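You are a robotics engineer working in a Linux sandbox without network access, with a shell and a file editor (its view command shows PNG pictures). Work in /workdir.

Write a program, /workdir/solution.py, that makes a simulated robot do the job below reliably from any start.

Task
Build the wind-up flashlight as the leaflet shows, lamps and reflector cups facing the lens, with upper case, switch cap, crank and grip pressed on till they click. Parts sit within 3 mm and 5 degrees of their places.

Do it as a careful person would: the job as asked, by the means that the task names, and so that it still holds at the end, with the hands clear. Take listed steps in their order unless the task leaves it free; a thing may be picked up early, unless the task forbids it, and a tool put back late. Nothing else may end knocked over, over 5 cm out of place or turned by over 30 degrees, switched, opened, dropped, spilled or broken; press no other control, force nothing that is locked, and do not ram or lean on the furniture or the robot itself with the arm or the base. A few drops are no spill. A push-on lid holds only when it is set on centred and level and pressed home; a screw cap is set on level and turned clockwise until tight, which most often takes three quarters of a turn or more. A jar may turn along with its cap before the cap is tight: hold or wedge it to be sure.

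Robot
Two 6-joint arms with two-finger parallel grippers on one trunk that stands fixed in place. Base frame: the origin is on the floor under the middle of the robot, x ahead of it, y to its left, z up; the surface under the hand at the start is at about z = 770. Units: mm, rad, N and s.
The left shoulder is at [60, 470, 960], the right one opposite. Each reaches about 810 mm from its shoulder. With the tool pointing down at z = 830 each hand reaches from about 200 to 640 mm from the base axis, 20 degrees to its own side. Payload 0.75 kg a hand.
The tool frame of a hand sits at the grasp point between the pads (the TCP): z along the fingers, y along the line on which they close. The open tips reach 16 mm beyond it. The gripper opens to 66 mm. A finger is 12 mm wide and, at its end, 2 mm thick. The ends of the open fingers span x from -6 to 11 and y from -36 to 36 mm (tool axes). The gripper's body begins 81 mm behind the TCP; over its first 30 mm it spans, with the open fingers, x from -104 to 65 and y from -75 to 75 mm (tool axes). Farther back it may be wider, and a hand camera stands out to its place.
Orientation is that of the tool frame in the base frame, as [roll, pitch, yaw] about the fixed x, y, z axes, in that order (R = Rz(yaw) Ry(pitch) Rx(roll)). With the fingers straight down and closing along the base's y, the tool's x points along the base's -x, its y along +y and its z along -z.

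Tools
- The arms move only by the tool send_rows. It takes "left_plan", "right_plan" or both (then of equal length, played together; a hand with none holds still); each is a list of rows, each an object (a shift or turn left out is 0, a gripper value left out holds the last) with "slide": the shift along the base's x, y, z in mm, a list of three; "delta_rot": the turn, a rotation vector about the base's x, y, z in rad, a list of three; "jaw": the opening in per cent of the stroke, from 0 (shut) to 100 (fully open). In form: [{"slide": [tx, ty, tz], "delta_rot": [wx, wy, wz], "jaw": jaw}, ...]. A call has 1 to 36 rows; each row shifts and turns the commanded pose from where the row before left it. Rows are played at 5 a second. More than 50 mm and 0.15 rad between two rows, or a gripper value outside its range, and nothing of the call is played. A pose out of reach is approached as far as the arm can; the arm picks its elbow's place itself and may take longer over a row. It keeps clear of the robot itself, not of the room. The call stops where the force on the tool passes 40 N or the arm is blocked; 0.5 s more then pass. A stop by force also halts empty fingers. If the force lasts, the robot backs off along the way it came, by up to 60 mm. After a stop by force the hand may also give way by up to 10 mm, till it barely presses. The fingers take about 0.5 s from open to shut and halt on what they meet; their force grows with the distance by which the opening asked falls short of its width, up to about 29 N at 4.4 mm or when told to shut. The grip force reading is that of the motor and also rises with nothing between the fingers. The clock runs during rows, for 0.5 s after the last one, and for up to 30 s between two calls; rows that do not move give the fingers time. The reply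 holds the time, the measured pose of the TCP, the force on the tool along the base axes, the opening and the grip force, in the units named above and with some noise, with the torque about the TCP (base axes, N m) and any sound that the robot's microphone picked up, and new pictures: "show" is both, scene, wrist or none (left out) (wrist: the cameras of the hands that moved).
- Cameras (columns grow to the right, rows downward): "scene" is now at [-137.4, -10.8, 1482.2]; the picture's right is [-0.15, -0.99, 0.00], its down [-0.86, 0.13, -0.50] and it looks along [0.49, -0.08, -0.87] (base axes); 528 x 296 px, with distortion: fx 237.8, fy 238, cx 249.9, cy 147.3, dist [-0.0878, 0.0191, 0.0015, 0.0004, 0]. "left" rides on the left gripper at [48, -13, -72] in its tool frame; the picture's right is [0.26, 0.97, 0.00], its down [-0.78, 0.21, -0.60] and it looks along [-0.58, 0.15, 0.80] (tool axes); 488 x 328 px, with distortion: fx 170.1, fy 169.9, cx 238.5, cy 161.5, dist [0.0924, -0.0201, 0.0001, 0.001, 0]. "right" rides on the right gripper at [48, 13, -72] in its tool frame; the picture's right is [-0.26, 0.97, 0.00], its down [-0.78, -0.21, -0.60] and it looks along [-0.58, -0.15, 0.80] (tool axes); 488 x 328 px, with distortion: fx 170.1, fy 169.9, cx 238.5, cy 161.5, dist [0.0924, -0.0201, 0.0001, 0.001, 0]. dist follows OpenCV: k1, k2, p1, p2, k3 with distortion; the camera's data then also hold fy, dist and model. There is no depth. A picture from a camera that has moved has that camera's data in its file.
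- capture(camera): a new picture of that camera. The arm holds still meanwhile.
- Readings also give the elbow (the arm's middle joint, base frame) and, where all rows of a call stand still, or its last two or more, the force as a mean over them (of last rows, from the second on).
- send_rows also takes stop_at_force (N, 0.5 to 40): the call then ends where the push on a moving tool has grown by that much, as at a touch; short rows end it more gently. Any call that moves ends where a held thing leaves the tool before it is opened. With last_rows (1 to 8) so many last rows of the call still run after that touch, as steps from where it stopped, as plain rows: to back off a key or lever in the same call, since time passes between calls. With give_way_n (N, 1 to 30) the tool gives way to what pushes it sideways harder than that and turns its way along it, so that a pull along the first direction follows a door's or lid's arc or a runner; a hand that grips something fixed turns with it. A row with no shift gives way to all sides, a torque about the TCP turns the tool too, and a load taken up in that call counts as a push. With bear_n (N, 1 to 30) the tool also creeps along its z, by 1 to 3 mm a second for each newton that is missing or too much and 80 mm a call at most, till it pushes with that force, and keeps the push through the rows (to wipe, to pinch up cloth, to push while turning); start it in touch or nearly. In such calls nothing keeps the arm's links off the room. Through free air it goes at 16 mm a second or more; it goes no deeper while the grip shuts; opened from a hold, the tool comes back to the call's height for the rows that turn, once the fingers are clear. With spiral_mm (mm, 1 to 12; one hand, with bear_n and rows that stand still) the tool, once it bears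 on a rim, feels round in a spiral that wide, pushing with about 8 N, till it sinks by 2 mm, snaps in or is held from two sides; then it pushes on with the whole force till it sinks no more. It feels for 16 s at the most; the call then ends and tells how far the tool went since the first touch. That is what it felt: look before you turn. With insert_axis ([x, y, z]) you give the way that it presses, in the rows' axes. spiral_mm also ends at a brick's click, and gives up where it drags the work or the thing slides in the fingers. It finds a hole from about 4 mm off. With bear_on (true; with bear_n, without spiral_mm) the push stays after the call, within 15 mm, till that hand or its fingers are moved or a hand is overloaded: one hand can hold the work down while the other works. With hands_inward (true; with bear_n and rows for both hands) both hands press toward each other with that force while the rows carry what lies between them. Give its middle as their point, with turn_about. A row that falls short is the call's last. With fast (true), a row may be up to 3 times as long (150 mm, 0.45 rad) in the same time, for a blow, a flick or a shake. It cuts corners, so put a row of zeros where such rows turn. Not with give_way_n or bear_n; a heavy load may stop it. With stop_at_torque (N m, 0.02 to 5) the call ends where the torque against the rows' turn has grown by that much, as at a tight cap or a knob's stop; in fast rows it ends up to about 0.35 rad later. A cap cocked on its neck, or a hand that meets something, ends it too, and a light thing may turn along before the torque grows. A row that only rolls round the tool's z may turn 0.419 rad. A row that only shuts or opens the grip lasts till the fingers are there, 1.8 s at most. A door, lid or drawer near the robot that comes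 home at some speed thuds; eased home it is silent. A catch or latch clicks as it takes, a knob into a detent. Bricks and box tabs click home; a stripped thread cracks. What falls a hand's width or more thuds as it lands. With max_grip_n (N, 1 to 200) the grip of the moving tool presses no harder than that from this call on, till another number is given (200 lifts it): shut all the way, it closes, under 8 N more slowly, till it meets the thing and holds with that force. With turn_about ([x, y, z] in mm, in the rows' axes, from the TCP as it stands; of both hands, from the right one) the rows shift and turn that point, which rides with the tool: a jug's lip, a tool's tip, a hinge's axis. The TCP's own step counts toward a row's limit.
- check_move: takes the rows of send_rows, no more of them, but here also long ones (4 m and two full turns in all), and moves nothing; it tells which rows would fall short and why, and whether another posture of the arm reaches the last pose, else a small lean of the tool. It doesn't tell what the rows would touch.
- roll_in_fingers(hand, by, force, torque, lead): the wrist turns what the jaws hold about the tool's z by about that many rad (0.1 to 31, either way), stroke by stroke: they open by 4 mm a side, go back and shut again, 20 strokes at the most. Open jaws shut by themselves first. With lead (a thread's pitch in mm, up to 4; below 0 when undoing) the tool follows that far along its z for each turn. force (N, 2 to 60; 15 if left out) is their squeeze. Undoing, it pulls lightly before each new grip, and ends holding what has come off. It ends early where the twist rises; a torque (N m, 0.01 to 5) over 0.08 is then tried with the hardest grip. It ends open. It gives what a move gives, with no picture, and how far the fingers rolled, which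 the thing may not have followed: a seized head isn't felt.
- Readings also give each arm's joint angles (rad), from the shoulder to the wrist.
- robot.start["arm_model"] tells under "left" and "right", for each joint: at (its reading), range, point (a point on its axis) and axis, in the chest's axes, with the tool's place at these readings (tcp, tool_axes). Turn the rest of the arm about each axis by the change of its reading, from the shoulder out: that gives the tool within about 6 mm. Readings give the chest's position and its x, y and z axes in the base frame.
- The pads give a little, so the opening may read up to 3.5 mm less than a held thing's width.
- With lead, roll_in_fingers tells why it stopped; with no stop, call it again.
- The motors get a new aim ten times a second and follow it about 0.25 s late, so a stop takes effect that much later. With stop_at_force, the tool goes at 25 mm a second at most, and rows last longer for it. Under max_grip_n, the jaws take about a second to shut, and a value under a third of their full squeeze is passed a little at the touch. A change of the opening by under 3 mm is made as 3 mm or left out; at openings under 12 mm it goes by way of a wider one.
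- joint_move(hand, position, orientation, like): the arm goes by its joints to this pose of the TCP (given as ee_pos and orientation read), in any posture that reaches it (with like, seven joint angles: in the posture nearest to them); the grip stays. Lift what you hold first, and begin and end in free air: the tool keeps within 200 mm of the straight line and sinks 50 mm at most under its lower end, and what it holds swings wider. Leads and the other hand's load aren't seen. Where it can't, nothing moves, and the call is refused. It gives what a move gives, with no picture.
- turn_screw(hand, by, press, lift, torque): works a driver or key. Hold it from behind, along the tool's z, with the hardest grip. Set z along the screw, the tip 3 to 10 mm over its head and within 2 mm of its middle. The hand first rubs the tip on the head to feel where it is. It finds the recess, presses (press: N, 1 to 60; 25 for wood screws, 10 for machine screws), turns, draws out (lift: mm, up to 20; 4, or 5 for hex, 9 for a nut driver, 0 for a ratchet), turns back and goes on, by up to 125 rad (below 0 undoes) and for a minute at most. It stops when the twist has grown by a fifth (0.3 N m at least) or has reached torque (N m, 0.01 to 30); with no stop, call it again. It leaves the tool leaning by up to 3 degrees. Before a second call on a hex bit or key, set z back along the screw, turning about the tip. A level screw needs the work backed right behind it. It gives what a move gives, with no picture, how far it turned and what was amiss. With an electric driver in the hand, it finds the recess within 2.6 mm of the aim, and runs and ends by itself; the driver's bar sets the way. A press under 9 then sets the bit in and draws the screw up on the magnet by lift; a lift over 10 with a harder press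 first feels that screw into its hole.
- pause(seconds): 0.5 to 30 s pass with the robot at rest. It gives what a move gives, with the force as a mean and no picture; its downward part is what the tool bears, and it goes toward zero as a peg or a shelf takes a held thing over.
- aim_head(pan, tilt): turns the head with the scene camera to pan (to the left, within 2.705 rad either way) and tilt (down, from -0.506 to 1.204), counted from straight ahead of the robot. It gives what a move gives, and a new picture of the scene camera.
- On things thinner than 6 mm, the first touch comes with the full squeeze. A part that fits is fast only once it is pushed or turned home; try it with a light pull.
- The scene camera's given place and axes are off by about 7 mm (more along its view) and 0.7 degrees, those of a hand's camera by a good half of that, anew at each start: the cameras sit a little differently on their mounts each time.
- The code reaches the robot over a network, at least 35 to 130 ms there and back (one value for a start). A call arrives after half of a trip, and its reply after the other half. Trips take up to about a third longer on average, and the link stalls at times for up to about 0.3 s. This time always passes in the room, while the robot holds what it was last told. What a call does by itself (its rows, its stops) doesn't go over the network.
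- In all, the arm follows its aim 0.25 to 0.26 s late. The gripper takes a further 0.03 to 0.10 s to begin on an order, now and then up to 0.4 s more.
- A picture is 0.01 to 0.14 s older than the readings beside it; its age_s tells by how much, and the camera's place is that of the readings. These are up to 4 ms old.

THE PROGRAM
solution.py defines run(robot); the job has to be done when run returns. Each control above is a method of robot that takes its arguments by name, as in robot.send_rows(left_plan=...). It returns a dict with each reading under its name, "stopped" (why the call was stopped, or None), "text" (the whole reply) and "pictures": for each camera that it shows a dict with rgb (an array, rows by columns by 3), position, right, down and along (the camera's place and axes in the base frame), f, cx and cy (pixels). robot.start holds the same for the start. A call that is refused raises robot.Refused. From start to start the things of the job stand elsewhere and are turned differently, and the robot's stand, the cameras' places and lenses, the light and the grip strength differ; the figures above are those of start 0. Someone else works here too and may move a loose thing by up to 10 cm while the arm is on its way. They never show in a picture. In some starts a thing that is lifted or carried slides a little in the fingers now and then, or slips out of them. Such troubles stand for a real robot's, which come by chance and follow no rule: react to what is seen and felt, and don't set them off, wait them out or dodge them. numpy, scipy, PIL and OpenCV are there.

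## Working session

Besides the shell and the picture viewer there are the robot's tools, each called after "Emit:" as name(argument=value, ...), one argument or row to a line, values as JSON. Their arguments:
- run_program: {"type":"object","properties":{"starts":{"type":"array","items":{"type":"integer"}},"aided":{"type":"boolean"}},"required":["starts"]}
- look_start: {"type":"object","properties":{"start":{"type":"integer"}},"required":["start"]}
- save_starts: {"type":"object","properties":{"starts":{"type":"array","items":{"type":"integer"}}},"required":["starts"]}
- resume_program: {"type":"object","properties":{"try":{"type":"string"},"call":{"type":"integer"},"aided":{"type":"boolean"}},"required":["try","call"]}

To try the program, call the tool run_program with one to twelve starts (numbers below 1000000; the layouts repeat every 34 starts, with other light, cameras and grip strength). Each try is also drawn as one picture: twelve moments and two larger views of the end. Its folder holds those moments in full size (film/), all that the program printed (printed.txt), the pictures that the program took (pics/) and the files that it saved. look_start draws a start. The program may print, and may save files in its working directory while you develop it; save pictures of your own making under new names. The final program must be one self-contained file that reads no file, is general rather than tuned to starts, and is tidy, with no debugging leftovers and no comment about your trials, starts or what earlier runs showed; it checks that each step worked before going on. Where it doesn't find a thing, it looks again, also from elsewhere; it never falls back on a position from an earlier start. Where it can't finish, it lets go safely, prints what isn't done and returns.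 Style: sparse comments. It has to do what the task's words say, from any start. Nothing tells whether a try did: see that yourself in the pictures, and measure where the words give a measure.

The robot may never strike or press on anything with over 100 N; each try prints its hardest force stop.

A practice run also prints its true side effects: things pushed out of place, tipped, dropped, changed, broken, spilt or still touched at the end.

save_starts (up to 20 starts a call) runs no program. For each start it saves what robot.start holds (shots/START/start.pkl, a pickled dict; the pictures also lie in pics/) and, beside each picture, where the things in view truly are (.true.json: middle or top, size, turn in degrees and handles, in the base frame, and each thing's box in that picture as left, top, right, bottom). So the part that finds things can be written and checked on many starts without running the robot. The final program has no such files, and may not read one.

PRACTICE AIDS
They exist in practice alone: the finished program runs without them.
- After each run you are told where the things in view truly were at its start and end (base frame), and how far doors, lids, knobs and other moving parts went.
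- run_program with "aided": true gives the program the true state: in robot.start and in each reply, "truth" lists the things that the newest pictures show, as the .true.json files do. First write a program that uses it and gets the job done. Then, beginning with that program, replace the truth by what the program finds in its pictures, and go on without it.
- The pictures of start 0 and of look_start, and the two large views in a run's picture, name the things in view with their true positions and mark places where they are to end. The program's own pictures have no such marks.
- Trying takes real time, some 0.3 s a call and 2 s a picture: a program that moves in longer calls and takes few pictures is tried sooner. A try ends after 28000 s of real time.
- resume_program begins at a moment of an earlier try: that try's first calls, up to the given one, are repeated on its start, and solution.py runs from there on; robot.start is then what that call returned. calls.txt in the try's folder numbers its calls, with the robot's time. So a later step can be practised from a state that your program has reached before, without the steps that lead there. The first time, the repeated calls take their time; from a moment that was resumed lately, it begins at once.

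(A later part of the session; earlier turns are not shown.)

```bash
cd /workdir; cat src/c_view.py src/e_kinematics.py
```

```text
# ---------------------------------------------------------------- pictures and model fitting

# For each stuff: its two log colour ratios, their spread, and its range of log brightness against the mat's.
LOOKS = {TABLE: (0.07, -0.14, 0.06, -2.2, -0.1), MAT: (-0.22, 0.14, 0.055, -1.4, 0.3), WOOD: (0.2, -0.43, 0.08, -1.5, 0.5),
         ORANGE: (0.58, -0.85, 0.13, -1.5, 0.5), STEEL: (-0.03, 0.0, 0.16, -2.0, 0.7), BRASS: (0.18, -0.65, 0.15, -1.7, 0.5),
         GREEN: (-0.56, -0.48, 0.12, -1.8, 0.3), WHITE: (0.02, -0.08, 0.08, -0.7, 0.8), YELLOW: (0.1, -0.95, 0.15, -1.2, 0.6),
         RED: (0.92, -0.15, 0.12, -1.5, 0.4), CYAN: (-0.7, 0.2, 0.1, -1.3, 0.6), BLACK: (0.0, -0.03, 0.06, -2.6, 0.0),
         GREY: (0.01, -0.04, 0.06, -1.0, 0.7), GLASS: (-0.1, 0.02, 0.12, -0.9, 0.5), HOLE: (0.0, 0.0, 0.3, -3.0, 0.3),
         FINGER: (0.03, -0.09, 0.07, -2.6, -0.5), MIRROR: (-0.08, 0.0, 0.3, -2.5, 0.8)}
MAT_TONE = np.array([5.15, *LOOKS[MAT][:2]])


def tone(rgb):
    """Log brightness and two log colour ratios; shadows change only the first."""
    rgb = np.asarray(rgb, np.float32) + 12
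    v = np.log(rgb)
    return np.stack([np.log((rgb[..., 0] + rgb[..., 1] + rgb[..., 2]) / 3), v[..., 0] - v[..., 1], v[..., 2] - v[..., 1]], -1)


def likeness(tones, stuff):
    """From 0 to 1: how well tones suit a stuff, in any shade and somewhat paler or deeper."""
    u, v, width, dark, bright = LOOKS[stuff]
    light = tones[..., 0] - float(MAT_TONE[0])
    depth = np.clip((tones[..., 1] * u + tones[..., 2] * v) / (u * u + v * v + 1e-6), 0.6, 1.35)
    off = ((tones[..., 1] - depth * u) ** 2 + (tones[..., 2] - depth * v) ** 2) / width ** 2
    return np.exp(-0.5 * (off + ((light - np.clip(light, dark, bright)) / 0.2) ** 2))


def white_balance(picture):
    """Gains that bring the blue mat, which must be in the picture, to its usual colour."""
    tones = tone(cv2.blur(np.asarray(picture['rgb']), (3, 3)))
    blue = tones[(tones[..., 2] - tones[..., 1] > 0.16) & (tones[..., 1] < -0.08) & (tones[..., 2] > -0.08)]
    if len(blue) < 500:
        return None
    lit = blue[blue[:, 0] >= np.median(blue[:, 0])]
    off = MAT_TONE - np.median(lit, 0)
    return np.exp(1.08 * (np.array([off[1], 0, off[2]]) + off[0] - (off[1] + off[2]) / 3))


class View:
    """A picture without lens distortion. pose: the camera in the room; bodies: what rides with it."""
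    ZOOM = 2
    maps = {}

    def __init__(self, picture, gains=1.0):
        rgb = np.asarray(picture['rgb'], np.uint8)
        self.h, self.w = rgb.shape[:2]
        self.f = float(picture['f'])
        self.c = np.array([picture['cx'], picture['cy']]) - 0.5
        key = (self.f, *self.c, self.h, self.w)
        if key not in self.maps:
            K = np.array([[self.f, 0, self.c[0]], [0, picture.get('fy', self.f), self.c[1]], [0, 0, 1]])
            ideal = np.array([[self.f, 0, self.c[0]], [0, self.f, self.c[1]], [0, 0, 1 / self.ZOOM]]) * self.ZOOM
            mx, my = cv2.initUndistortRectifyMap(K, np.array(picture.get('dist', np.zeros(5)), float), None, ideal,
                                                 (self.w * self.ZOOM, self.h * self.ZOOM), cv2.CV_32FC1)
            inside = (mx > 1) & (mx < self.w - 2) & (my > 1) & (my < self.h - 2)
            self.maps[key] = mx, my, inside[::self.ZOOM, ::self.ZOOM]
        mx, my, self.inside = self.maps[key]
        self.fine = cv2.remap(rgb, mx, my, cv2.INTER_CUBIC, borderMode=cv2.BORDER_REPLICATE)
        self.gains = np.float32(gains)
        self.tones = tone(self.fine[::self.ZOOM, ::self.ZOOM] * self.gains)
        self.likenesses, self.slopes = {}, None
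        axes = Rotation.from_matrix(np.array([picture[k] for k in ('right', 'down', 'along')]).T).as_matrix()
        self.pose = frame(axes, picture['position'])
        self.bodies = []

    def pixel(self, P):
        return P[..., :2] / np.maximum(P[..., 2:], 1e-3) * self.f + self.c

    def see(self, X):
        return self.pixel(apply(inv(self.pose), X))

    def rays(self, uv):
        uv = np.asarray(uv, float)
        return np.concatenate([(uv - self.c) / self.f, np.ones(uv.shape[:-1] + (1,))], -1)

    def on_plane(self, uv, z):
        d = self.rays(uv) @ self.pose[:3, :3].T
        return self.pose[:3, 3] + d * (z - self.pose[2, 3]) / np.minimum(d[..., 2:], -1e-3)

    def shows(self, uv):
        i = np.clip(np.rint(uv), 0, [self.w - 1, self.h - 1]).astype(int)
        return self.inside[i[..., 1], i[..., 0]] & (np.abs(i - uv).max(-1) < 1)

    def sample(self, uv):
        m = (np.asarray(uv) * self.ZOOM).astype(np.float32)
        return cv2.remap(self.fine, m, None, cv2.INTER_LINEAR, borderMode=cv2.BORDER_REPLICATE) * self.gains

    def like(self, stuff):
        if stuff not in self.likenesses:
            tones = cv2.GaussianBlur(self.tones, (3, 3), 0.6)
            glare = np.clip((self.fine[::self.ZOOM, ::self.ZOOM, :2].min(-1) - 215.0) / 30, 0, 0.9) * (stuff in (YELLOW, WHITE))
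            self.likenesses[stuff] = np.maximum(likeness(tones, stuff), glare).astype(np.float16)
        return self.likenesses[stuff]

    def suits(self, stuff, uv):
        """The likeness at pixels uv, each row of them to its own stuff."""
        x, y = (np.clip(np.rint(uv[..., k]), 0, n - 1).astype(int) for k, n in enumerate((self.w, self.h)))
        result = np.ones(x.shape, np.float32)
        for s in set(stuff) - {VOID}:
            result[stuff == s] = self.like(s)[y[stuff == s], x[stuff == s]]
        return result


class Outline:
    """The edge points of a shape at pose T that a view shows, with the stuff on their two sides."""

    def __init__(self, view, shape, T, others=()):
        to_cam = inv(view.pose)
        C = to_cam @ T
        X, tangent = shape.edges(inv(C)[:3, 3])
        P = apply(C, X)
        index = np.flatnonzero((P[:, 2] > 20) & view.shows(view.pixel(P)))
        P, tangent = P[index], tangent[index] @ C[:3, :3].T
        uv = view.pixel(P)
        run = tangent[:, :2] - P[:, :2] / P[:, 2:] * tangent[:, 2:]
        normal = unit(run) @ [[0, 1], [-1, 0]]
        bodies = [(shape, C)] + [(s, to_cam @ S) for s, S in others] + view.bodies
        sides = np.array([-0.12, 0.12])[:, None, None] * normal + uv
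        depth, facing, stuff, owner = (a.reshape((2, len(uv)) + a.shape[1:])
                                       for a in cast(bodies, view.rays(sides.reshape(-1, 2))))
        on = (np.abs(depth - P[:, 2]) < 0.018 * P[:, 2]) & (owner == 0)
        step = np.abs(depth[0] - depth[1]) > 0.02 * P[:, 2]
        real = (stuff[0] != stuff[1]) | step | ((facing[0] * facing[1]).sum(-1) < 0.7)
        keep = on.any(0) & real & (depth.min(0) > 0.982 * P[:, 2]) & (np.linalg.norm(run, axis=1) > 0.25)
        flip = ~on[0]
        normal[flip] *= -1
        stuff = np.where(flip, stuff[::-1], stuff)
        self.view = view
        self.index, self.uv, self.normal = index[keep], uv[keep], normal[keep]
        self.X = X[self.index]
        self.inner, self.outer = stuff[:, keep]
        self.border = self.inner != self.outer
        self.length = (np.linalg.norm(run, axis=1) * view.f / P[:, 2])[keep]
        if view.bodies and len(self.uv):
            near = self.uv + np.array([-2.0, 2.0])[:, None, None] * self.normal
            depth, _, stuff, _ = cast(view.bodies, view.rays(near.reshape(-1, 2)))
            hidden = (stuff == FINGER).reshape(2, -1) & (depth.reshape(2, -1) < P[keep, 2] + 3)
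            self.only(~hidden.any(0) | (self.inner == FINGER))

    def only(self, keep):
        for k in ('index', 'uv', 'normal', 'X', 'inner', 'outer', 'border', 'length'):
            setattr(self, k, getattr(self, k)[keep])
        return self

    def agreement(self, uv):
        """How well the colours beside places uv (a row for each point) suit the point's two sides."""
        out = 1.5 * self.normal[:, None]
        inner, outer = self.view.suits(self.inner, uv - out), self.view.suits(self.outer, uv + out)
        return (0.2 + 0.8 * inner) * (0.35 + 0.65 * outer)

    def search(self, uv, reach):
        """Where the picture's edges lie along the normals from uv: offsets, and strengths from 0 to 1."""
        t = np.arange(-reach - 2, reach + 2.01, 0.5)
        line = uv[:, None] + t[:, None] * self.normal[:, None]
        aside = (self.normal @ [[0, 1], [-1, 0]])[:, None] * 0.9
        rgb = sum(self.view.sample(line + s * aside) for s in (-1, 0, 1)) / 3
        change = tone(rgb)
        change = change[:, 3:] - change[:, :-3]
        colour = np.where(self.border, 2.5, 1.0)[:, None]
        power = np.sqrt(change[..., 0] ** 2 + colour ** 2 * (change[..., 1:] ** 2).sum(-1))
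        sharp = np.linalg.norm(rgb[:, 3:] - rgb[:, :-3], axis=-1)
        t = (t[3:] + t[:-3])[1:-1] / 2
        mid = sharp[:, 1:-1]
        peak = (mid >= sharp[:, :-2]) & (mid > sharp[:, 2:])
        power = np.maximum(power[:, 1:-1], np.maximum(power[:, 2:], power[:, :-2]))
        strength = np.where(peak, power ** 2 / (power ** 2 + 0.15 ** 2), 0)
        strength = strength * self.agreement(uv[:, None] + t[:, None] * self.normal[:, None])
        merit = strength * np.sqrt(power) * np.exp(-0.5 * (t / (0.6 * reach + 0.3)) ** 2)
        k = merit.argmax(1)
        i = np.arange(len(k))
        a, b, c = sharp[i, k], sharp[i, k + 1], sharp[i, k + 2]
        return t[k] + 0.25 * np.clip((c - a) / (2 * b - a - c + 1e-6), -1, 1), strength[i, k]


def spread(shift_mm, turn_deg, axes=None):
    """The information matrix of a pose that is known to these sigmas, along the given axes."""
    sigma = np.r_[np.ones(3) * shift_mm, np.ones(3) * turn_deg * DEG]
    A = np.kron(np.eye(2), np.eye(3) if axes is None else axes)
    return A @ np.diag(sigma ** -2.0) @ A.T


def edge_rows(outline, T):
    """Pixel places of an outline's points for the pose T, and their change along the normals with a nudge."""
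    view = outline.view
    W = apply(T, outline.X)
    P = apply(inv(view.pose), W)
    n = outline.normal
    g = np.c_[n, -(n * P[:, :2]).sum(1) / P[:, 2]] * view.f / P[:, 2:] @ view.pose[:3, :3].T
    return view.pixel(P), np.c_[g, np.cross(W - T[:3, 3], g)]


class Fit:
    """Refines the pose of a shape so that its edges lie on those in the views, where bright things bloom a little."""

    def __init__(self, views, shape, T, info, others=(), reaches=(5, 3, 2, 1.5), prior=None, trust=0.3, bloom=0.4):
        prior = T if prior is None else prior
        self.info, self.score, self.support, self.count = info, 0.0, 0.0, 0
        drawn, outlines = None, []
        for reach in reaches:
            if drawn is None or norm(gap(T, drawn) * [1, 1, 1, 25, 25, 25]) > 1.0:
                drawn = T
                outlines = [o for o in (Outline(v, shape, T, others) for v in views) if len(o.uv) > 3]
            if not outlines:
                break
            rows, offsets, strengths = [], [], []
            for o in outlines:
                uv, J = edge_rows(o, T)
                offset, strength = o.search(uv, reach)
                rows.append(J)
                offsets.append(offset)
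                strengths.append(strength)
            J, offset, strength = np.vstack(rows), np.concatenate(offsets), np.concatenate(strengths)
            worth = np.concatenate([np.where(o.border, 1.0, 0.4) * np.minimum(o.length, 1.5) for o in outlines])
            J = np.c_[J, np.concatenate([o.border for o in outlines])]
            known = block_diag(info, bloom ** -2.0)
            x, away = np.zeros(7), np.r_[gap(T, prior), 0]
            for width in np.array([1.0, 0.6, 0.4, 0.3, 0.25]) * reach:
                w = trust * worth * strength / (1 + ((offset - J @ x) / width) ** 2) ** 2 / (0.35 + 0.25 * reach) ** 2
                H = known + J.T @ (w[:, None] * J)
                x = np.linalg.solve(H, J.T @ (w * offset) - known @ away)
            self.info, self.bloom = H[:6, :6] - np.outer(H[6, :6], H[6, :6]) / H[6, 6], x[6]
            T = nudge(T, x[:6])
            self.miss = offset - J @ x
            self.hits = strength * np.exp(-0.5 * (self.miss / 0.6) ** 2)
            self.count, self.score = float(worth.sum()), float(worth @ self.hits / worth.sum())
        if self.count and outlines:
            sides = np.concatenate([8 * k + 4 * (o.outer == HOLE) + 4 * (o.inner == HOLE) * (o.outer != HOLE) + (o.normal > 0) @ [1, 2] for k, o in enumerate(outlines)])
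            weight = np.bincount(sides, worth)
            rates = (np.bincount(sides, worth * self.hits) + 0.5 * self.score + 1e-6) / (weight + 0.5)
            self.support = float(np.exp(np.average(np.log(rates), weights=np.sqrt(weight))))
        self.T, self.outlines = T, outlines
        self.sigma = np.sqrt(np.diag(np.linalg.inv(self.info)))


def slide(outline, radius, step=1.5, count=1):
    """The best shifts of an outline across its picture, as (score, shift in pixels)."""
    view = outline.view
    if view.slopes is None:
        t = cv2.GaussianBlur(view.tones, (0, 0), 0.8) * np.float32([1, 2.5, 2.5])
        gx, gy = (cv2.Sobel(t, -1, 1 - k, k, scale=0.25) for k in (0, 1))
        xx, xy, yy = ((a * b).sum(-1) for a, b in ((gx, gx), (gx, gy), (gy, gy)))
        turns = [(np.float32(np.cos(a)), np.float32(np.sin(a))) for a in np.arange(8) * np.pi / 8]
        power = np.sqrt(np.abs([xx * c * c + 2 * xy * c * s + yy * s * s for c, s in turns]))
        power = np.maximum(power - 0.5 * np.roll(power, 4, 0), 0)
        view.slopes = (power / (power + 0.15) * view.inside).astype(np.float16)
    outline = copy(outline).only(np.linspace(0, len(outline.uv) - 1, min(len(outline.uv), 150)).astype(int))
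    bins = np.rint(np.arctan2(outline.normal[:, 1], outline.normal[:, 0]) * 8 / np.pi).astype(int) % 8
    t = np.arange(-radius, radius + 0.01, step)
    uv = (outline.uv[:, None] + np.stack(np.meshgrid(t, t), -1).reshape(-1, 2)).astype(np.float32)
    x, y = (np.clip(np.rint(uv[..., k]), 0, n - 1).astype(int) for k, n in enumerate((view.w, view.h)))
    worth = np.where(outline.border, 1.0, 0.3)
    score = (worth / worth.sum()) @ (view.slopes[bins[:, None], y, x] * outline.agreement(uv))
    score = score.reshape(len(t), len(t)).astype(np.float32)
    peaks = np.argwhere(score >= cv2.dilate(score, np.ones((3, 3))))
    best = sorted(peaks, key=lambda p: -score[p[0], p[1]])[:count]
    return [(float(score[i, j]), np.array([t[j], t[i]])) for i, j in best]


def hunt(views, shape, T, info, others=(), tries=1, prior=None):
    """A fit from a rough pose: it starts from several likely poses, each slid to where it suits a view best."""
    doubt = np.linalg.inv(info)
    draws = np.random.default_rng(0).multivariate_normal(np.zeros(6), doubt, tries)
    draws[0] = 0
    starts = []
    for k, x in enumerate(draws):
        S = nudge(T, x)
        outline = Outline(views[k % len(views)], shape, S, others)
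        if len(outline.uv) < 8:
            continue
        middle = apply(S, outline.X.mean(0))
        to_cam = inv(outline.view.pose)
        P = apply(to_cam, middle)
        H = np.c_[np.eye(2), -P[:2] / P[2]] * outline.view.f / P[2] @ to_cam[:3, :3]
        H = H @ np.c_[np.eye(3), np.cross(np.eye(3), middle - S[:3, 3]).T]
        blur = H @ doubt @ H.T
        radius = np.clip(3 * np.sqrt(np.linalg.eigvalsh(blur)[-1]), 3, 60)
        centre = -H @ x
        outline.uv = outline.uv + centre
        score, d = slide(outline, radius, max(1.5, radius / 16))[0]
        starts.append((score, nudge(S, doubt @ H.T @ np.linalg.solve(blur, d + centre))))
    starts = [S for _, S in sorted(starts, key=lambda s: -s[0])[:(tries + 3) // 4]] or [T]
    fits = [Fit(views, shape, S, info, others, (6, 4, 3, 2, 1.5), T if prior is None else prior) for S in starts]
    return max(fits, key=lambda f: f.score)


# ---------------------------------------------------------------- kinematics

JOINTS = [0, 1, 3, 4, 5, 6]
LOWEST = np.array([-3.05, -1.81, 0.035, -3.05, -1.83, -3.05])
HIGHEST = np.array([3.05, 1.22, 3.10, 3.05, 2.19, 3.05])
ELBOW, FOREARM, HAND = np.array([59.6, 0, 300]), 300.0, 199.8
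UPPER, KINK = norm(ELBOW), np.arctan2(ELBOW[0], ELBOW[2])
DOWN = np.diag([-1.0, 1, -1])


def shoulder(side):
    return np.array([60.0, -470 * side, 960])


def chain(side, q):
    """The frames of the six joints and of the tool, and the Jacobian. side: 1 right, -1 left."""
    axes = [EZ * side, EY, EY, EZ * side, EY, EZ * side]
    T, frames = shift(*shoulder(side)), []
    for axis, a, link in zip(axes, q, (0, ELBOW, 0, EZ * FOREARM, 0, EZ * HAND)):
        frames.append(T @ turn(axis * a))
        T = frames[-1] @ frame(None, link)
    frames = np.array(frames + [T])
    axes = np.einsum('nij,nj->ni', frames[:6, :3, :3], axes)
    return frames, np.c_[np.cross(axes, T[:3, 3] - frames[:6, :3, 3]), axes].T


def forward(side, q):
    return chain(side, q)[0][6]


def backward(side, T):
    """Joint angles for one or many tool poses, and the distances from the shoulder to the wrist."""
    R = T[..., :3, :3]
    w = T[..., :3, 3] - HAND * R[..., 2] - shoulder(side)
    waist, out, far = np.arctan2(w[..., 1], w[..., 0]), np.hypot(w[..., 0], w[..., 1]), np.linalg.norm(w, axis=-1)
    span, line = np.minimum(far, 600), np.arctan2(out, w[..., 2])
    a, b = (line + s * np.arccos(np.clip((near ** 2 + span ** 2 - other ** 2) / (2 * near * span), -1, 1))
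            for s, near, other in ((-1, UPPER, FOREARM), (1, FOREARM, UPPER)))
    c, s, cb, sb = np.cos(waist), np.sin(waist), np.cos(b), np.sin(b)
    M = np.moveaxis(np.array([[c * cb, s * cb, -sb], [-s, c, 0 * c], [c * sb, s * sb, cb]]), (0, 1), (-2, -1)) @ R
    q = [side * waist, a - KINK, b - a + KINK, side * np.arctan2(M[..., 1, 2], M[..., 0, 2]),
         np.arccos(np.clip(M[..., 2, 2], -1, 1)), side * np.arctan2(M[..., 2, 1], -M[..., 2, 0])]
    return np.stack(q, -1), far


def read_joints(name, reply):
    """The coarse joint readings, refined by the finer reading of the tool's place."""
    side = 1 if name == 'right' else -1
    q = np.array(reply[name + '_joint angles'])[JOINTS]
    frames, J = chain(side, q)
    T = frame(Rotation.from_euler('xyz', reply[name + '_orientation']).as_matrix(), reply[name + '_ee_pos'])
    w = np.repeat([0.07, 0.0012], 3) ** -2.0
    return q + np.linalg.solve(J.T @ (w[:, None] * J) + np.eye(6) / 0.0005 ** 2, J.T @ (w * gap(T, frames[6])))


class Calibration:
    """What the readings of one arm miss, learnt from its pictures of the bench by a Kalman filter."""
    OFFSET, LOCAL, FLANGE, BASE = slice(0, 6), slice(6, 12), slice(12, 18), slice(18, 21)
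    SIGMA = np.r_[0.02, 0.015, 0.015, [0.035] * 3, [0.001] * 3, [0.002] * 3, [0.5] * 3, [0.004] * 3, 12, 12, 1]

    def __init__(self, side):
        self.side, self.error, self.doubt = side, np.zeros(21), np.diag(self.SIGMA ** 2)
        self.error[self.FLANGE][:3] = 3.4, 0, -1.0
        self.last, self.room = None, I4

    def flange(self):
        return nudge(np.eye(4), self.error[self.FLANGE])

    def tool(self, q, about=None):
        """The true pose of the tool over the bench at readings q; with about, also how that point moves with the errors."""
        e = self.error
        frames, J = chain(self.side, q + e[self.OFFSET] + e[self.LOCAL])
        T = self.room @ shift(*e[self.BASE]) @ frames[6] @ self.flange()
        if about is None:
            return T
        H = np.c_[J, J, np.kron(np.eye(2), frames[6, :3, :3]), np.eye(6, 3)]
        H[:3] += np.cross(H[3:].T, apply(inv(self.room), about) - frames[6, :3, 3] - e[self.BASE]).T
        return T, np.kron(np.eye(2), self.room[:3, :3]) @ H

    def rough_joints(self, T):
        q, far = backward(self.side, shift(*-self.error[self.BASE]) @ inv(self.room) @ T @ inv(self.flange()))
        return q - self.error[self.OFFSET], far

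    def joints(self, T):
        q = self.rough_joints(T)[0]
        for _ in range(3):
            q = q + wrap(self.rough_joints(T)[0] - self.rough_joints(self.tool(q))[0])
        return q

    def expect(self, q, about):
        """The tool's pose at q and its covariance about a point. Local errors fade as the joints move."""
        if self.last is not None:
            keep = np.ones(21)
            keep[self.LOCAL] = np.exp(-np.abs(q - self.last) / 0.3 - norm(q - self.last) / 0.8 - 0.02)
            self.error *= keep
            self.doubt = self.doubt * np.outer(keep, keep) + np.diag((1 - keep ** 2) * self.SIGMA ** 2)
        self.last = q
        T, H = self.tool(q, about)
        return T, H @ self.doubt @ H.T + np.diag([0.15] * 3 + [0.001] * 3) ** 2

    def learn(self, q, about, T, doubt):
        """Takes in the tool's pose T at q with its covariance, as found by a fit that began with expect()."""
        for turn_no in range(2):
            guess, H = self.tool(q, about)
            if not turn_no:
                before = H @ self.doubt @ H.T + np.diag([0.15] * 3 + [0.001] * 3) ** 2
                gain = self.doubt @ H.T @ np.linalg.inv(before)
            lever = shift(*apply(inv(T), about))
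            self.error = self.error + gain @ gap(T @ lever, guess @ lever)
        self.doubt = self.doubt - gain @ (before - doubt) @ gain.T
```

```bash
cd /workdir; cat src/f_arm.py src/g_plan.py
```

```text
# ---------------------------------------------------------------- one arm

class Trouble(Exception):
    """A step that did not work."""


class Slack:
    """How far each joint's command leads it within its friction band, tracked by a particle filter."""
    BAND = np.array([3, 14, 8, 3, 4, 3]) * 1e-3

    def __init__(self, n=400):
        self.random = np.random.default_rng(1)
        self.band = self.BAND[:, None] * np.exp(0.3 * self.random.normal(size=(6, n)))
        self.forget()

    def forget(self):
        self.lead = self.band * self.random.uniform(-1, 1, self.band.shape)

    def follow(self, ordered, moved, seconds, noise, free):
        """Updates the particles after a move. When the tool is not free, the lead beyond the band is a push."""
        shape = self.band.shape
        lead = self.lead + ordered[:, None] + noise @ self.random.normal(size=(noise.shape[1], shape[1]))
        if not free:
            self.lead = lead - moved[:, None]
            return
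        held = np.clip(lead, -self.band, self.band) * np.exp(-seconds / 17)
        off = (lead - held - moved[:, None]) / (0.0006 + 0.05 * np.abs(moved[:, None]))
        weight = np.cumsum((1 + off ** 2 / 4) ** -2.5, 1)
        picks = np.array([np.searchsorted(w, (np.arange(shape[1]) + 0.5) / shape[1] * w[-1]) for w in weight])
        self.lead = np.take_along_axis(held, picks, 1)
        usual = self.BAND[:, None]
        band = np.take_along_axis(self.band, picks, 1)
        self.band = usual * (band / usual) ** 0.995 * np.exp(0.025 * self.random.normal(size=shape))

    def best_shift(self, to_joints, to_miss, miss):
        """The shift of the command that is likeliest to remove a miss."""
        band, lead = self.band[:, ::8], self.lead[:, ::8]
        best = np.linalg.solve(to_miss @ to_joints, miss)
        for width in 5.0, 2.5, 1.2, 0.6, 0.3, 0.15:
            shifts = best + width * np.r_[np.zeros((1, 3)), self.random.normal(size=(150, 3))]
            ahead = lead + (shifts @ to_joints.T)[..., None]
            gain = to_miss @ (ahead - 0.95 * np.clip(ahead, -band, band))
            cost = ((gain.mean(2) - miss) ** 2 + 0.4 * gain.var(2)).sum(1) + 0.004 * (shifts ** 2).sum(1)
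            best = shifts[cost.argmin()]
        return best


def straight(start, end):
    """Poses along a straight move that slows down at its end."""
    d = gap(end, start)
    size = max(norm(d[:3]) / 12, norm(d[3:]) / 0.08)
    n = int(size) + 2 if size > 0.05 else 0
    return [nudge(start, d * (1 - (1 - (k + 1) / n) ** 1.6)) for k in range(n)]


class Arm:
    STIFFNESS = np.array([43, 265, 227, 10, 37, 10]) * 1e3

    def __init__(self, robot, name):
        self.robot, self.name, self.side = robot, name, 1 if name == 'right' else -1
        self.calibration, self.slack = Calibration(self.side), Slack()
        self.read(robot.start)
        self.gains = np.ones(3)
        self.mount = inv(forward(self.side, self.q) @ self.calibration.flange()) @ View(robot.start['pictures'][name]).pose

    def read(self, reply):
        self.reply, self.time = reply, reply['time']
        self.q = read_joints(self.name, reply)
        self.width = reply[self.name + '_width']

    @property
    def pose(self):
        return self.calibration.tool(self.q)

    def sag(self, q):
        return chain(self.side, q)[1][2] * [0, 4.2e-5, 2.5e-5, 0, 0, 0]

    def aim(self, aims, **options):
        """Moves the joints' commands from the first of aims through the others."""
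        poses = [forward(self.side, q + self.sag(q)) for q in aims]
        return self.send(list(map(gap, poses[1:], poses)), aims[-1] - aims[0], **options)

    def send(self, steps, ordered=np.zeros(6), jaw=None, free=True, **options):
        """Plays steps (shift and turn) that change the joints' commands by ordered."""
        rows = []
        for d in steps:
            n = int(max(norm(d[:3]) / 48, norm(d[3:]) / 0.145)) + 1
            rows += [dict(slide=(d[:3] / n).tolist(), delta_rot=(d[3:] / n).tolist()) for _ in range(n)]
        if jaw is not None:
            rows[0]['jaw'] = float(np.clip(jaw / 0.66, 0, 100))
        q, then = self.q, self.time
        for k in range(0, len(rows), 36):
            self.read(self.robot.send_rows(**{self.name + '_plan': rows[k:k + 36]}, **options))
            if self.reply['stopped']:
                self.slack.forget()
                if 'now the measured one' in self.reply['stopped']:
                    self.slack.lead[:] = -self.sag(self.q)[:, None]
                if free:
                    raise Trouble(self.reply['stopped'])
                return
        rough = np.linalg.pinv(chain(self.side, self.q)[1])[:, 3:] * 0.004 * np.any(np.array(steps)[:, 3:])
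        noise = np.c_[np.diag(0.0005 * np.any(steps) + 0.004 * np.abs(ordered)), rough]
        self.slack.follow(ordered, self.q - q, min(self.time - then - 0.2 * len(rows), 20), noise, free)

    def follow(self, path, **options):
        """Goes along joint angles, taking up the slack wherever a joint turns round."""
        path = np.vstack([self.q, path])
        band, leads = self.slack.band.mean(1), [self.slack.lead.mean(1)]
        for step in np.diff(path, axis=0):
            leads.append(np.clip(leads[-1] + 6 * step, -0.9 * band, 0.9 * band))
        self.aim(path + leads, **options)

    def to_joints(self):
        return np.linalg.pinv(chain(self.side, self.q + self.slack.lead.mean(1))[1])[:, :3]

    def slide(self, shifts, **options):
        """Pure shifts of the command; they are carried out more finely than turns."""
        return self.send([np.r_[d, 0, 0, 0] for d in shifts], self.to_joints() @ np.sum(shifts, 0), **options)

    def line(self, T, **options):
        self.follow([self.calibration.joints(S) for S in straight(self.pose, T) or [T]], **options)

    def step(self, point, goal, weights=(1, 1, 0.5), **options):
        """One fine step that brings a point of the tool to a goal."""
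        here = apply(self.pose, point)
        W = np.diag(weights)
        J = self.calibration.tool(self.q, here)[1][:3, :6]
        d = self.slack.best_shift(self.to_joints(), W @ J, W @ (goal - here))
        return self.slide([0.75 * d, 0.25 * d] if norm(d) > 3 else [d], **options)

    def settle(self, point, goal, tolerance=0.35, tries=6):
        for k in range(tries):
            if norm((goal - apply(self.pose, point)) * [1, 1, 0.4]) < tolerance:
                return k
            self.step(point, goal)
        return tries

    def travel(self, T, lift, jaw=None):
        """A move by the joints, raised wherever lift(pose) asks for it."""
        joints, tool = self.calibration.joints, self.calibration.tool
        start, end = (shift(z=lift(S)) @ S for S in (self.pose, T))
        q0, q1 = joints(start), joints(end)
        poses = [tool(q0 + (q1 - q0) * t) for t in np.linspace(0, 1, 13)]
        n = int(sum(max(norm(d[:3]) / 30, norm(d[3:]) / 0.1) for d in map(gap, poses[1:], poses))) + 3
        t = np.arange(1, n) / n
        poses = [tool(q0 + (q1 - q0) * k) for k in 0.35 * t + 0.65 * t * t * (3 - 2 * t)]
        lifts = np.array([lift(S) for S in poses])
        poses = [shift(z=(lifts - 8 * np.abs(np.arange(n - 1) - k)).max()) @ S for k, S in enumerate(poses)]
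        self.follow([joints(S) for S in straight(self.pose, start) + poses + [end] + straight(end, T)], jaw=jaw)

    def push(self, point, force, rows=6):
        """Loads the joints so that a point of the tool, which is in touch, pushes with a force."""
        J = self.calibration.tool(self.q, apply(self.pose, point))[1][:3, :6]
        lead = J.T @ force / self.STIFFNESS
        lead += np.clip(3 * lead, -self.slack.BAND, self.slack.BAND)
        self.aim(self.q + np.linspace(self.slack.lead.mean(1), lead, rows + 1), free=False)

    def grip(self, width, **options):
        self.send(np.zeros((3, 6)), jaw=width, free=False, **options)

    def shot(self, free=True):
        self.send(np.zeros((1, 6)), show='wrist', free=free)
        return self.reply['pictures'][self.name], self.q, self.width

    def view(self, picture, q, width):
        view = View(picture, self.gains)
        view.pose = self.calibration.tool(q) @ self.mount
        view.bodies = [(Shape(fingers(width), 50), inv(self.mount))]
        return view

    def find_fingers(self, shots):
        """Colour gains and the camera's true place on the hand, from shots with open fingers."""
        pictures, q, _ = zip(*shots)
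        self.gains = np.median([g for g in map(white_balance, pictures) if g is not None], 0)
        given = [inv(forward(self.side, a)) @ View(p).pose for p, a in zip(pictures, q)]
        view = View({**pictures[0], 'rgb': np.mean([p['rgb'] for p in pictures], 0)}, self.gains)
        view.pose = inv(self.calibration.flange()) @ nudge(given[0], np.mean([gap(T, given[0]) for T in given], 0))
        fit = hunt([view], Shape(fingers(self.width)[:4]), np.eye(4), spread(3.5, 0.5), tries=24)
        self.mount = inv(fit.T) @ view.pose
        return fit.score


# ---------------------------------------------------------------- room to move

def ground(X):
    on_mat = (X[..., 0] > MAT_X[0]) & (X[..., 0] < MAT_X[1]) & (X[..., 1] > MAT_Y[0]) & (X[..., 1] < MAT_Y[1])
    return np.where(on_mat, 0.0, -MAT_THICK)


def corners_of(piece):
    if 'corners' in piece:
        return piece['corners']
    a = np.arange(24) * np.pi / 12
    ring = np.c_[np.cos(a), np.sin(a), 0 * a] * piece['radius']
    return np.vstack([ring + EZ * piece['half'], ring - EZ * piece['half']]) @ piece['axes'].T + piece['centre']


class Terrain:
    """The height of whatever stands on the bench, as seen from above, widened by several margins."""
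    CORNER, SIZE, MARGINS = np.array([-560, -360]), (1120, 660), np.array([0, 1, 2, 3, 5, 8, 13, 20])

    def __init__(self, bodies, clutter=None):
        y = np.arange(self.SIZE[1]) + self.CORNER[1]
        leaflet = np.maximum((y - 80) / 0.7, 0) - MAT_THICK
        height = np.tile(leaflet[:, None], self.SIZE[0]).astype(np.float32)
        if clutter is not None:
            height = np.maximum(height, clutter)
        for X in (apply(T, corners_of(piece)) for shape, T in bodies for piece in shape.pieces):
            low = np.clip(np.floor(X[:, :2].min(0)).astype(int) - self.CORNER, 0, None)
            patch = height[low[1]:low[1] + int(np.ptp(X[:, 1])) + 2, low[0]:low[0] + int(np.ptp(X[:, 0])) + 2]
            cells = np.dstack(np.mgrid[:patch.shape[0], :patch.shape[1]][::-1]) + low + self.CORNER
            hull = cv2.convexHull(X[:, :2].astype(np.float32))[:, 0]
            inward = (np.roll(hull, -1, 0) - hull) @ [[0, 1], [-1, 0]]
            covered = (cells @ inward.T >= (hull * inward).sum(1)).all(-1)
            patch[covered] = np.maximum(patch[covered], X[:, 2].max())
        self.heights = np.stack([cv2.dilate(height, cv2.getStructuringElement(cv2.MORPH_ELLIPSE if r < 10 else cv2.MORPH_RECT, (2 * r + 1,) * 2))
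                                 for r in self.MARGINS], -1)

    def at(self, X):
        i = np.clip(np.rint(X[..., :2] - self.CORNER), 0, np.subtract(self.SIZE, 1)).astype(int)
        return self.heights[i[..., 1], i[..., 0]]

    def clearance(self, poses, points):
        """For each pose, the least distance of the points from the terrain; below 0 inside it."""
        result = []
        for T in np.array_split(poses.astype(np.float32), len(poses) // 300 + 1):
            X = points.astype(np.float32) @ T[:, :3, :3].transpose(0, 2, 1) + T[:, None, :3, 3]
            result.append(np.minimum((X[..., 2:] - self.at(X)).min(1), self.MARGINS + 0.5).max(1))
        return np.concatenate(result)

    def crowding(self, poses, width):
        """A cost for how near the fingers and the gripper come to anything."""
        tips, body = self.clearance(poses, finger_points(width)), self.clearance(poses, BODY)
        cost = (np.maximum(3 - tips, 0) / 1.5) ** 2 + (np.maximum(18 - body, 0) / 8) ** 2
        return np.where((tips > 0.4) & (body > 6), cost, np.inf)

    def lift(self, T, points):
        """How far a pose must rise to pass well over everything."""
        X = apply(T, points)
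        return max(0.0, (self.at(X)[:, -1] + 16 - X[:, 2]).max())

    def free_spots(self, radius, count=9):
        """Places on the mat with the most room round them, well apart."""
        y, x = np.mgrid[:self.SIZE[1], :self.SIZE[0]] + self.CORNER[::-1, None, None]
        on_mat = cv2.distanceTransform((ground(np.dstack([x, y])) == 0).astype(np.uint8), cv2.DIST_L2, 3)
        room = np.minimum(cv2.distanceTransform((self.heights[..., 0] < 0.1).astype(np.uint8), cv2.DIST_L2, 3), on_mat + 15)
        spots = []
        while len(spots) < count and room.max() > radius:
            j, i = np.unravel_index(room.argmax(), room.shape)
            spots.append(self.CORNER + (i, j))
            cv2.circle(room, (int(i), int(j)), 55, 0, -1)
        return spots


def deck_room(poses):
    """How far the hand, taken as a few balls, is from the robot's own deck, for tool poses in the base frame."""
    balls = np.array([[0, 45, -87, 52], [0, -45, -87, 52], [-130, 0, -94, 10], [62, 0, -96, 20], [0, 0, -187, 60], [3, 0, -30, 71]])
    out, up = (poses[..., k, :3] @ balls[:, :3].T + poses[..., k, 3:] - edge for k, edge in ((0, 160), (2, 827)))
    return (np.hypot(np.maximum(out, 0), np.maximum(up, 0)) - balls[:, 3]).min(-1)


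def strain(arm, poses):
    """A cost for tool poses: lean, stretch, nearness to the deck and to the joints' limits; infinite out of reach."""
    q, far = arm.calibration.rough_joints(poses)
    lean = np.arccos(np.clip(-poses[..., 2, 2], -1, 1))
    spare = np.minimum(q - LOWEST, HIGHEST - q).min(-1)
    cost = (lean / 0.65) ** 2 + (np.maximum(far - 570, 0) / 16) ** 2 + 0.4 * q[..., 3] ** 2 + 0.03 * q[..., 5] ** 2
    cost += (np.maximum(0.6 - q[..., 4], 0) / 0.25) ** 2 + (np.maximum(0.25 - spare, 0) / 0.15) ** 2
    room = deck_room(inv(arm.calibration.room) @ poses)
    cost += (np.maximum(25 - room, 0) / 7) ** 2
    return np.where((far < 598) & (far > 220) & (room > 6) & (spare > 0.07) & (q[..., 4] > 0.22) & (lean < 1.2), cost, np.inf)


def tool_turns(leans):
    """Tool orientations with every heading, leaning all ways by the given degrees."""
    around = np.arange(24) * np.pi / 12
    tilts = [np.eye(3)] + [rot(lean * DEG * np.array([np.cos(a), np.sin(a), 0])) for lean in leans for a in around[::2]]
    return np.array([frame(tilt @ rot(EZ * a) @ DOWN) for tilt in tilts for a in around])


LOOKOUTS = tool_turns((12, 24, 36, 48))


def cheapest(poses, cost, extra, batch=60):
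    """The pose of least cost, where the dear extra cost is reckoned only as far as needed."""
    order = np.argsort(cost)
    best, total = None, np.inf
    for k in range(0, len(order), batch):
        some = order[k:k + batch]
        if cost[some[0]] >= total:
            break
        sums = cost[some] + extra(poses[some])
        if sums.min() < total:
            best, total = poses[some[sums.argmin()]], sums.min()
    return best, total


def lookout(arm, terrain, target, distance, wish, spare=20.0):
    """A tool pose from which the open hand's camera sees the target from about the wished direction."""
    poses, costs = [], []
    for aside in 16, 4, -8:
        ray = arm.mount[:3, :3] @ rot(EX * aside * DEG) @ EZ
        ray = unit(ray * [1, 0, 1] - arm.mount[1, 3] / distance * EY)
        for far in 1, 1.2:
            T = LOOKOUTS.copy()
            T[:, :3, 3] = target - T[:, :3, :3] @ (arm.mount[:3, 3] + distance * far * ray)
            off = np.arccos(np.clip(-T[:, :3, :3] @ ray @ unit(wish), -1, 1))
            way = np.abs(arm.calibration.rough_joints(T)[0] - arm.q).max(1)
            poses.append(T)
            costs.append(0.5 * strain(arm, T) + (off / 0.3) ** 2 + 0.2 * way + 4 * (far - 1))
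    points = np.vstack([finger_points(66)[::9], BODY])
    lower = shift(z=15 - spare)
    return cheapest(np.vstack(poses), np.concatenate(costs), lambda T: np.where(terrain.clearance(lower @ T, points) > 14, 0, np.inf))


# ---------------------------------------------------------------- planning grasps

class Stop:
    """A place for a part, with what it costs each arm to hold it there by each grasp.

    options: pairs of a pose that will do and its cost; play: how far the fingers open there."""

    def __init__(self, arms, kind, options, play):
        self.kind, self.play, self.checked = kind, play, False
        self.places = np.vstack([T @ kind.turns for T, _ in options])
        extra = np.repeat([cost for _, cost in options], len(kind.turns))
        z, y = (self.places[:, 2, :3] @ kind.grasps[:, :3, k].T for k in (2, 1))
        self.turn, self.grasp = np.nonzero((z < -0.36) & (np.abs(y) < 0.4))
        poses = self.poses()
        corners = np.array([[65, 0, -70], [-104, 0, -108], [5.3, 0, 16], [-4.4, 0, 16]])
        low = poses[:, 2, :3] @ corners.T + poses[:, 2, 3:] - ground(poses[:, None, :3, 3])
        cost = (poses[:, 2, 1] / 0.15) ** 2 + extra[self.turn] + np.where((low > [0, 0, 0.4, 0.4]).all(1), 0, np.inf)
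        self.costs = np.array([strain(arm, poses) + cost for arm in arms])
        self.keep(np.isfinite(self.costs).any(0))

    def poses(self):
        return self.places[self.turn] @ self.kind.grasps[self.grasp]

    def keep(self, mask):
        self.turn, self.grasp, self.costs = self.turn[mask], self.grasp[mask], self.costs[:, mask]
        self.least = np.full((len(self.costs), len(self.kind.grasps)), np.inf)
        for least, cost in zip(self.least, self.costs):
            np.minimum.at(least, self.grasp, cost)

    def check(self, terrain):
        poses, widths = self.poses(), self.kind.widths[self.grasp]
        for width in set(widths):
            self.costs[:, widths == width] += terrain.crowding(poses[widths == width], min(width + self.play, 66))
        self.keep(np.isfinite(self.costs).any(0))
        self.checked = True

    def best(self, arm, grasp):
        """The part's pose, of all that look alike, in which this arm best holds it by this grasp."""
        return self.places[self.turn[np.where(self.grasp == grasp, self.costs[arm], np.inf).argmin()]]


def steady(kind, T):
    """Whether a part will not tip over, and a large one is the right way up."""
    X = apply(T, kind.shape.points)
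    footing = min(cv2.minAreaRect(X[:, :2].astype(np.float32))[1])
    return footing > 0.3 * np.ptp(X[:, 2]) and (T[2, 2] > 0.9 or kind.radius < 50)


def way_stops(arms, kind, terrain):
    """Poses in which a part can be put down on the mat to be taken anew."""
    stops = []
    for spot in terrain.free_spots(np.sort(kind.size)[1] / 2 + 14):
        for up in kind.ups:
            for R in headings(kind, up, np.pi / 6):
                T = set_down(kind, R, spot)
                X = apply(T, kind.shape.points[::5])
                if ground(X).min() == 0 and terrain.at(X)[:, 5].max() < 0.1 and steady(kind, T):
                    rolls = kind.spins and abs(up[2]) < 0.9
                    stops.append(Stop(arms, kind, [(T, 0.5 * rolls)], PICK_PLAY))
    return stops


def route(stops, terrain, grasp_costs):
    """The cheapest chain of moves from the first stop to the second: its cost and its first move."""
    while True:
        least = np.array([s.least for s in stops]).reshape(len(stops), -1)
        flat = grasp_costs.ravel()
        total, chains = np.where(np.arange(len(stops)) == 0, 0, np.inf), [[] for _ in stops]
        for _ in range(4):
            holding = total[:, None] + least + flat
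            source = holding.argmin(0)
            placed = holding.min(0) + least + REGRASP
            before = list(chains)
            for k in np.flatnonzero(placed.min(1) < total - 1e-6):
                g = placed[k].argmin()
                total[k], chains[k] = placed[k, g], before[source[g]] + [(g, k)]
        fresh = [stops[k] for _, k in chains[1] if not stops[k].checked]
        if not fresh:
            break
        for stop in fresh:
            stop.check(terrain)
    if not chains[1]:
        return np.inf, None
    g, k = chains[1][0]
    arm, grasp = divmod(g, stops[0].least.shape[1])
    return total[1] - REGRASP, (arm, grasp, stops[0].best(arm, grasp), stops[k].best(arm, grasp), k == 1)


def plan(arms, part, terrain):
    """The next move of a part: arm, grasp, its pose now and after, and whether that is its seat."""
    goals = [(part.seat, 0)] + [(shift(z=0.55 * part.kind.entry) @ part.seat, 1.5)] * (not part.kind.clicks)
    stops = [Stop(arms, part.kind, [(part.pose, 0)], PICK_PLAY), Stop(arms, part.kind, goals, SEAT_PLAY)]
    for stop in stops:
        stop.check(terrain)
    costs = part.kind.costs + part.dislike
    cost, move = route(stops, terrain, costs)
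    if cost > REGRASP + 1.5:
        cost, move = route(stops + way_stops(arms, part.kind, terrain), terrain, costs)
    return cost, move


PICK_PLAY, SEAT_PLAY, REGRASP = 6.0, 2.5, 3.0
```

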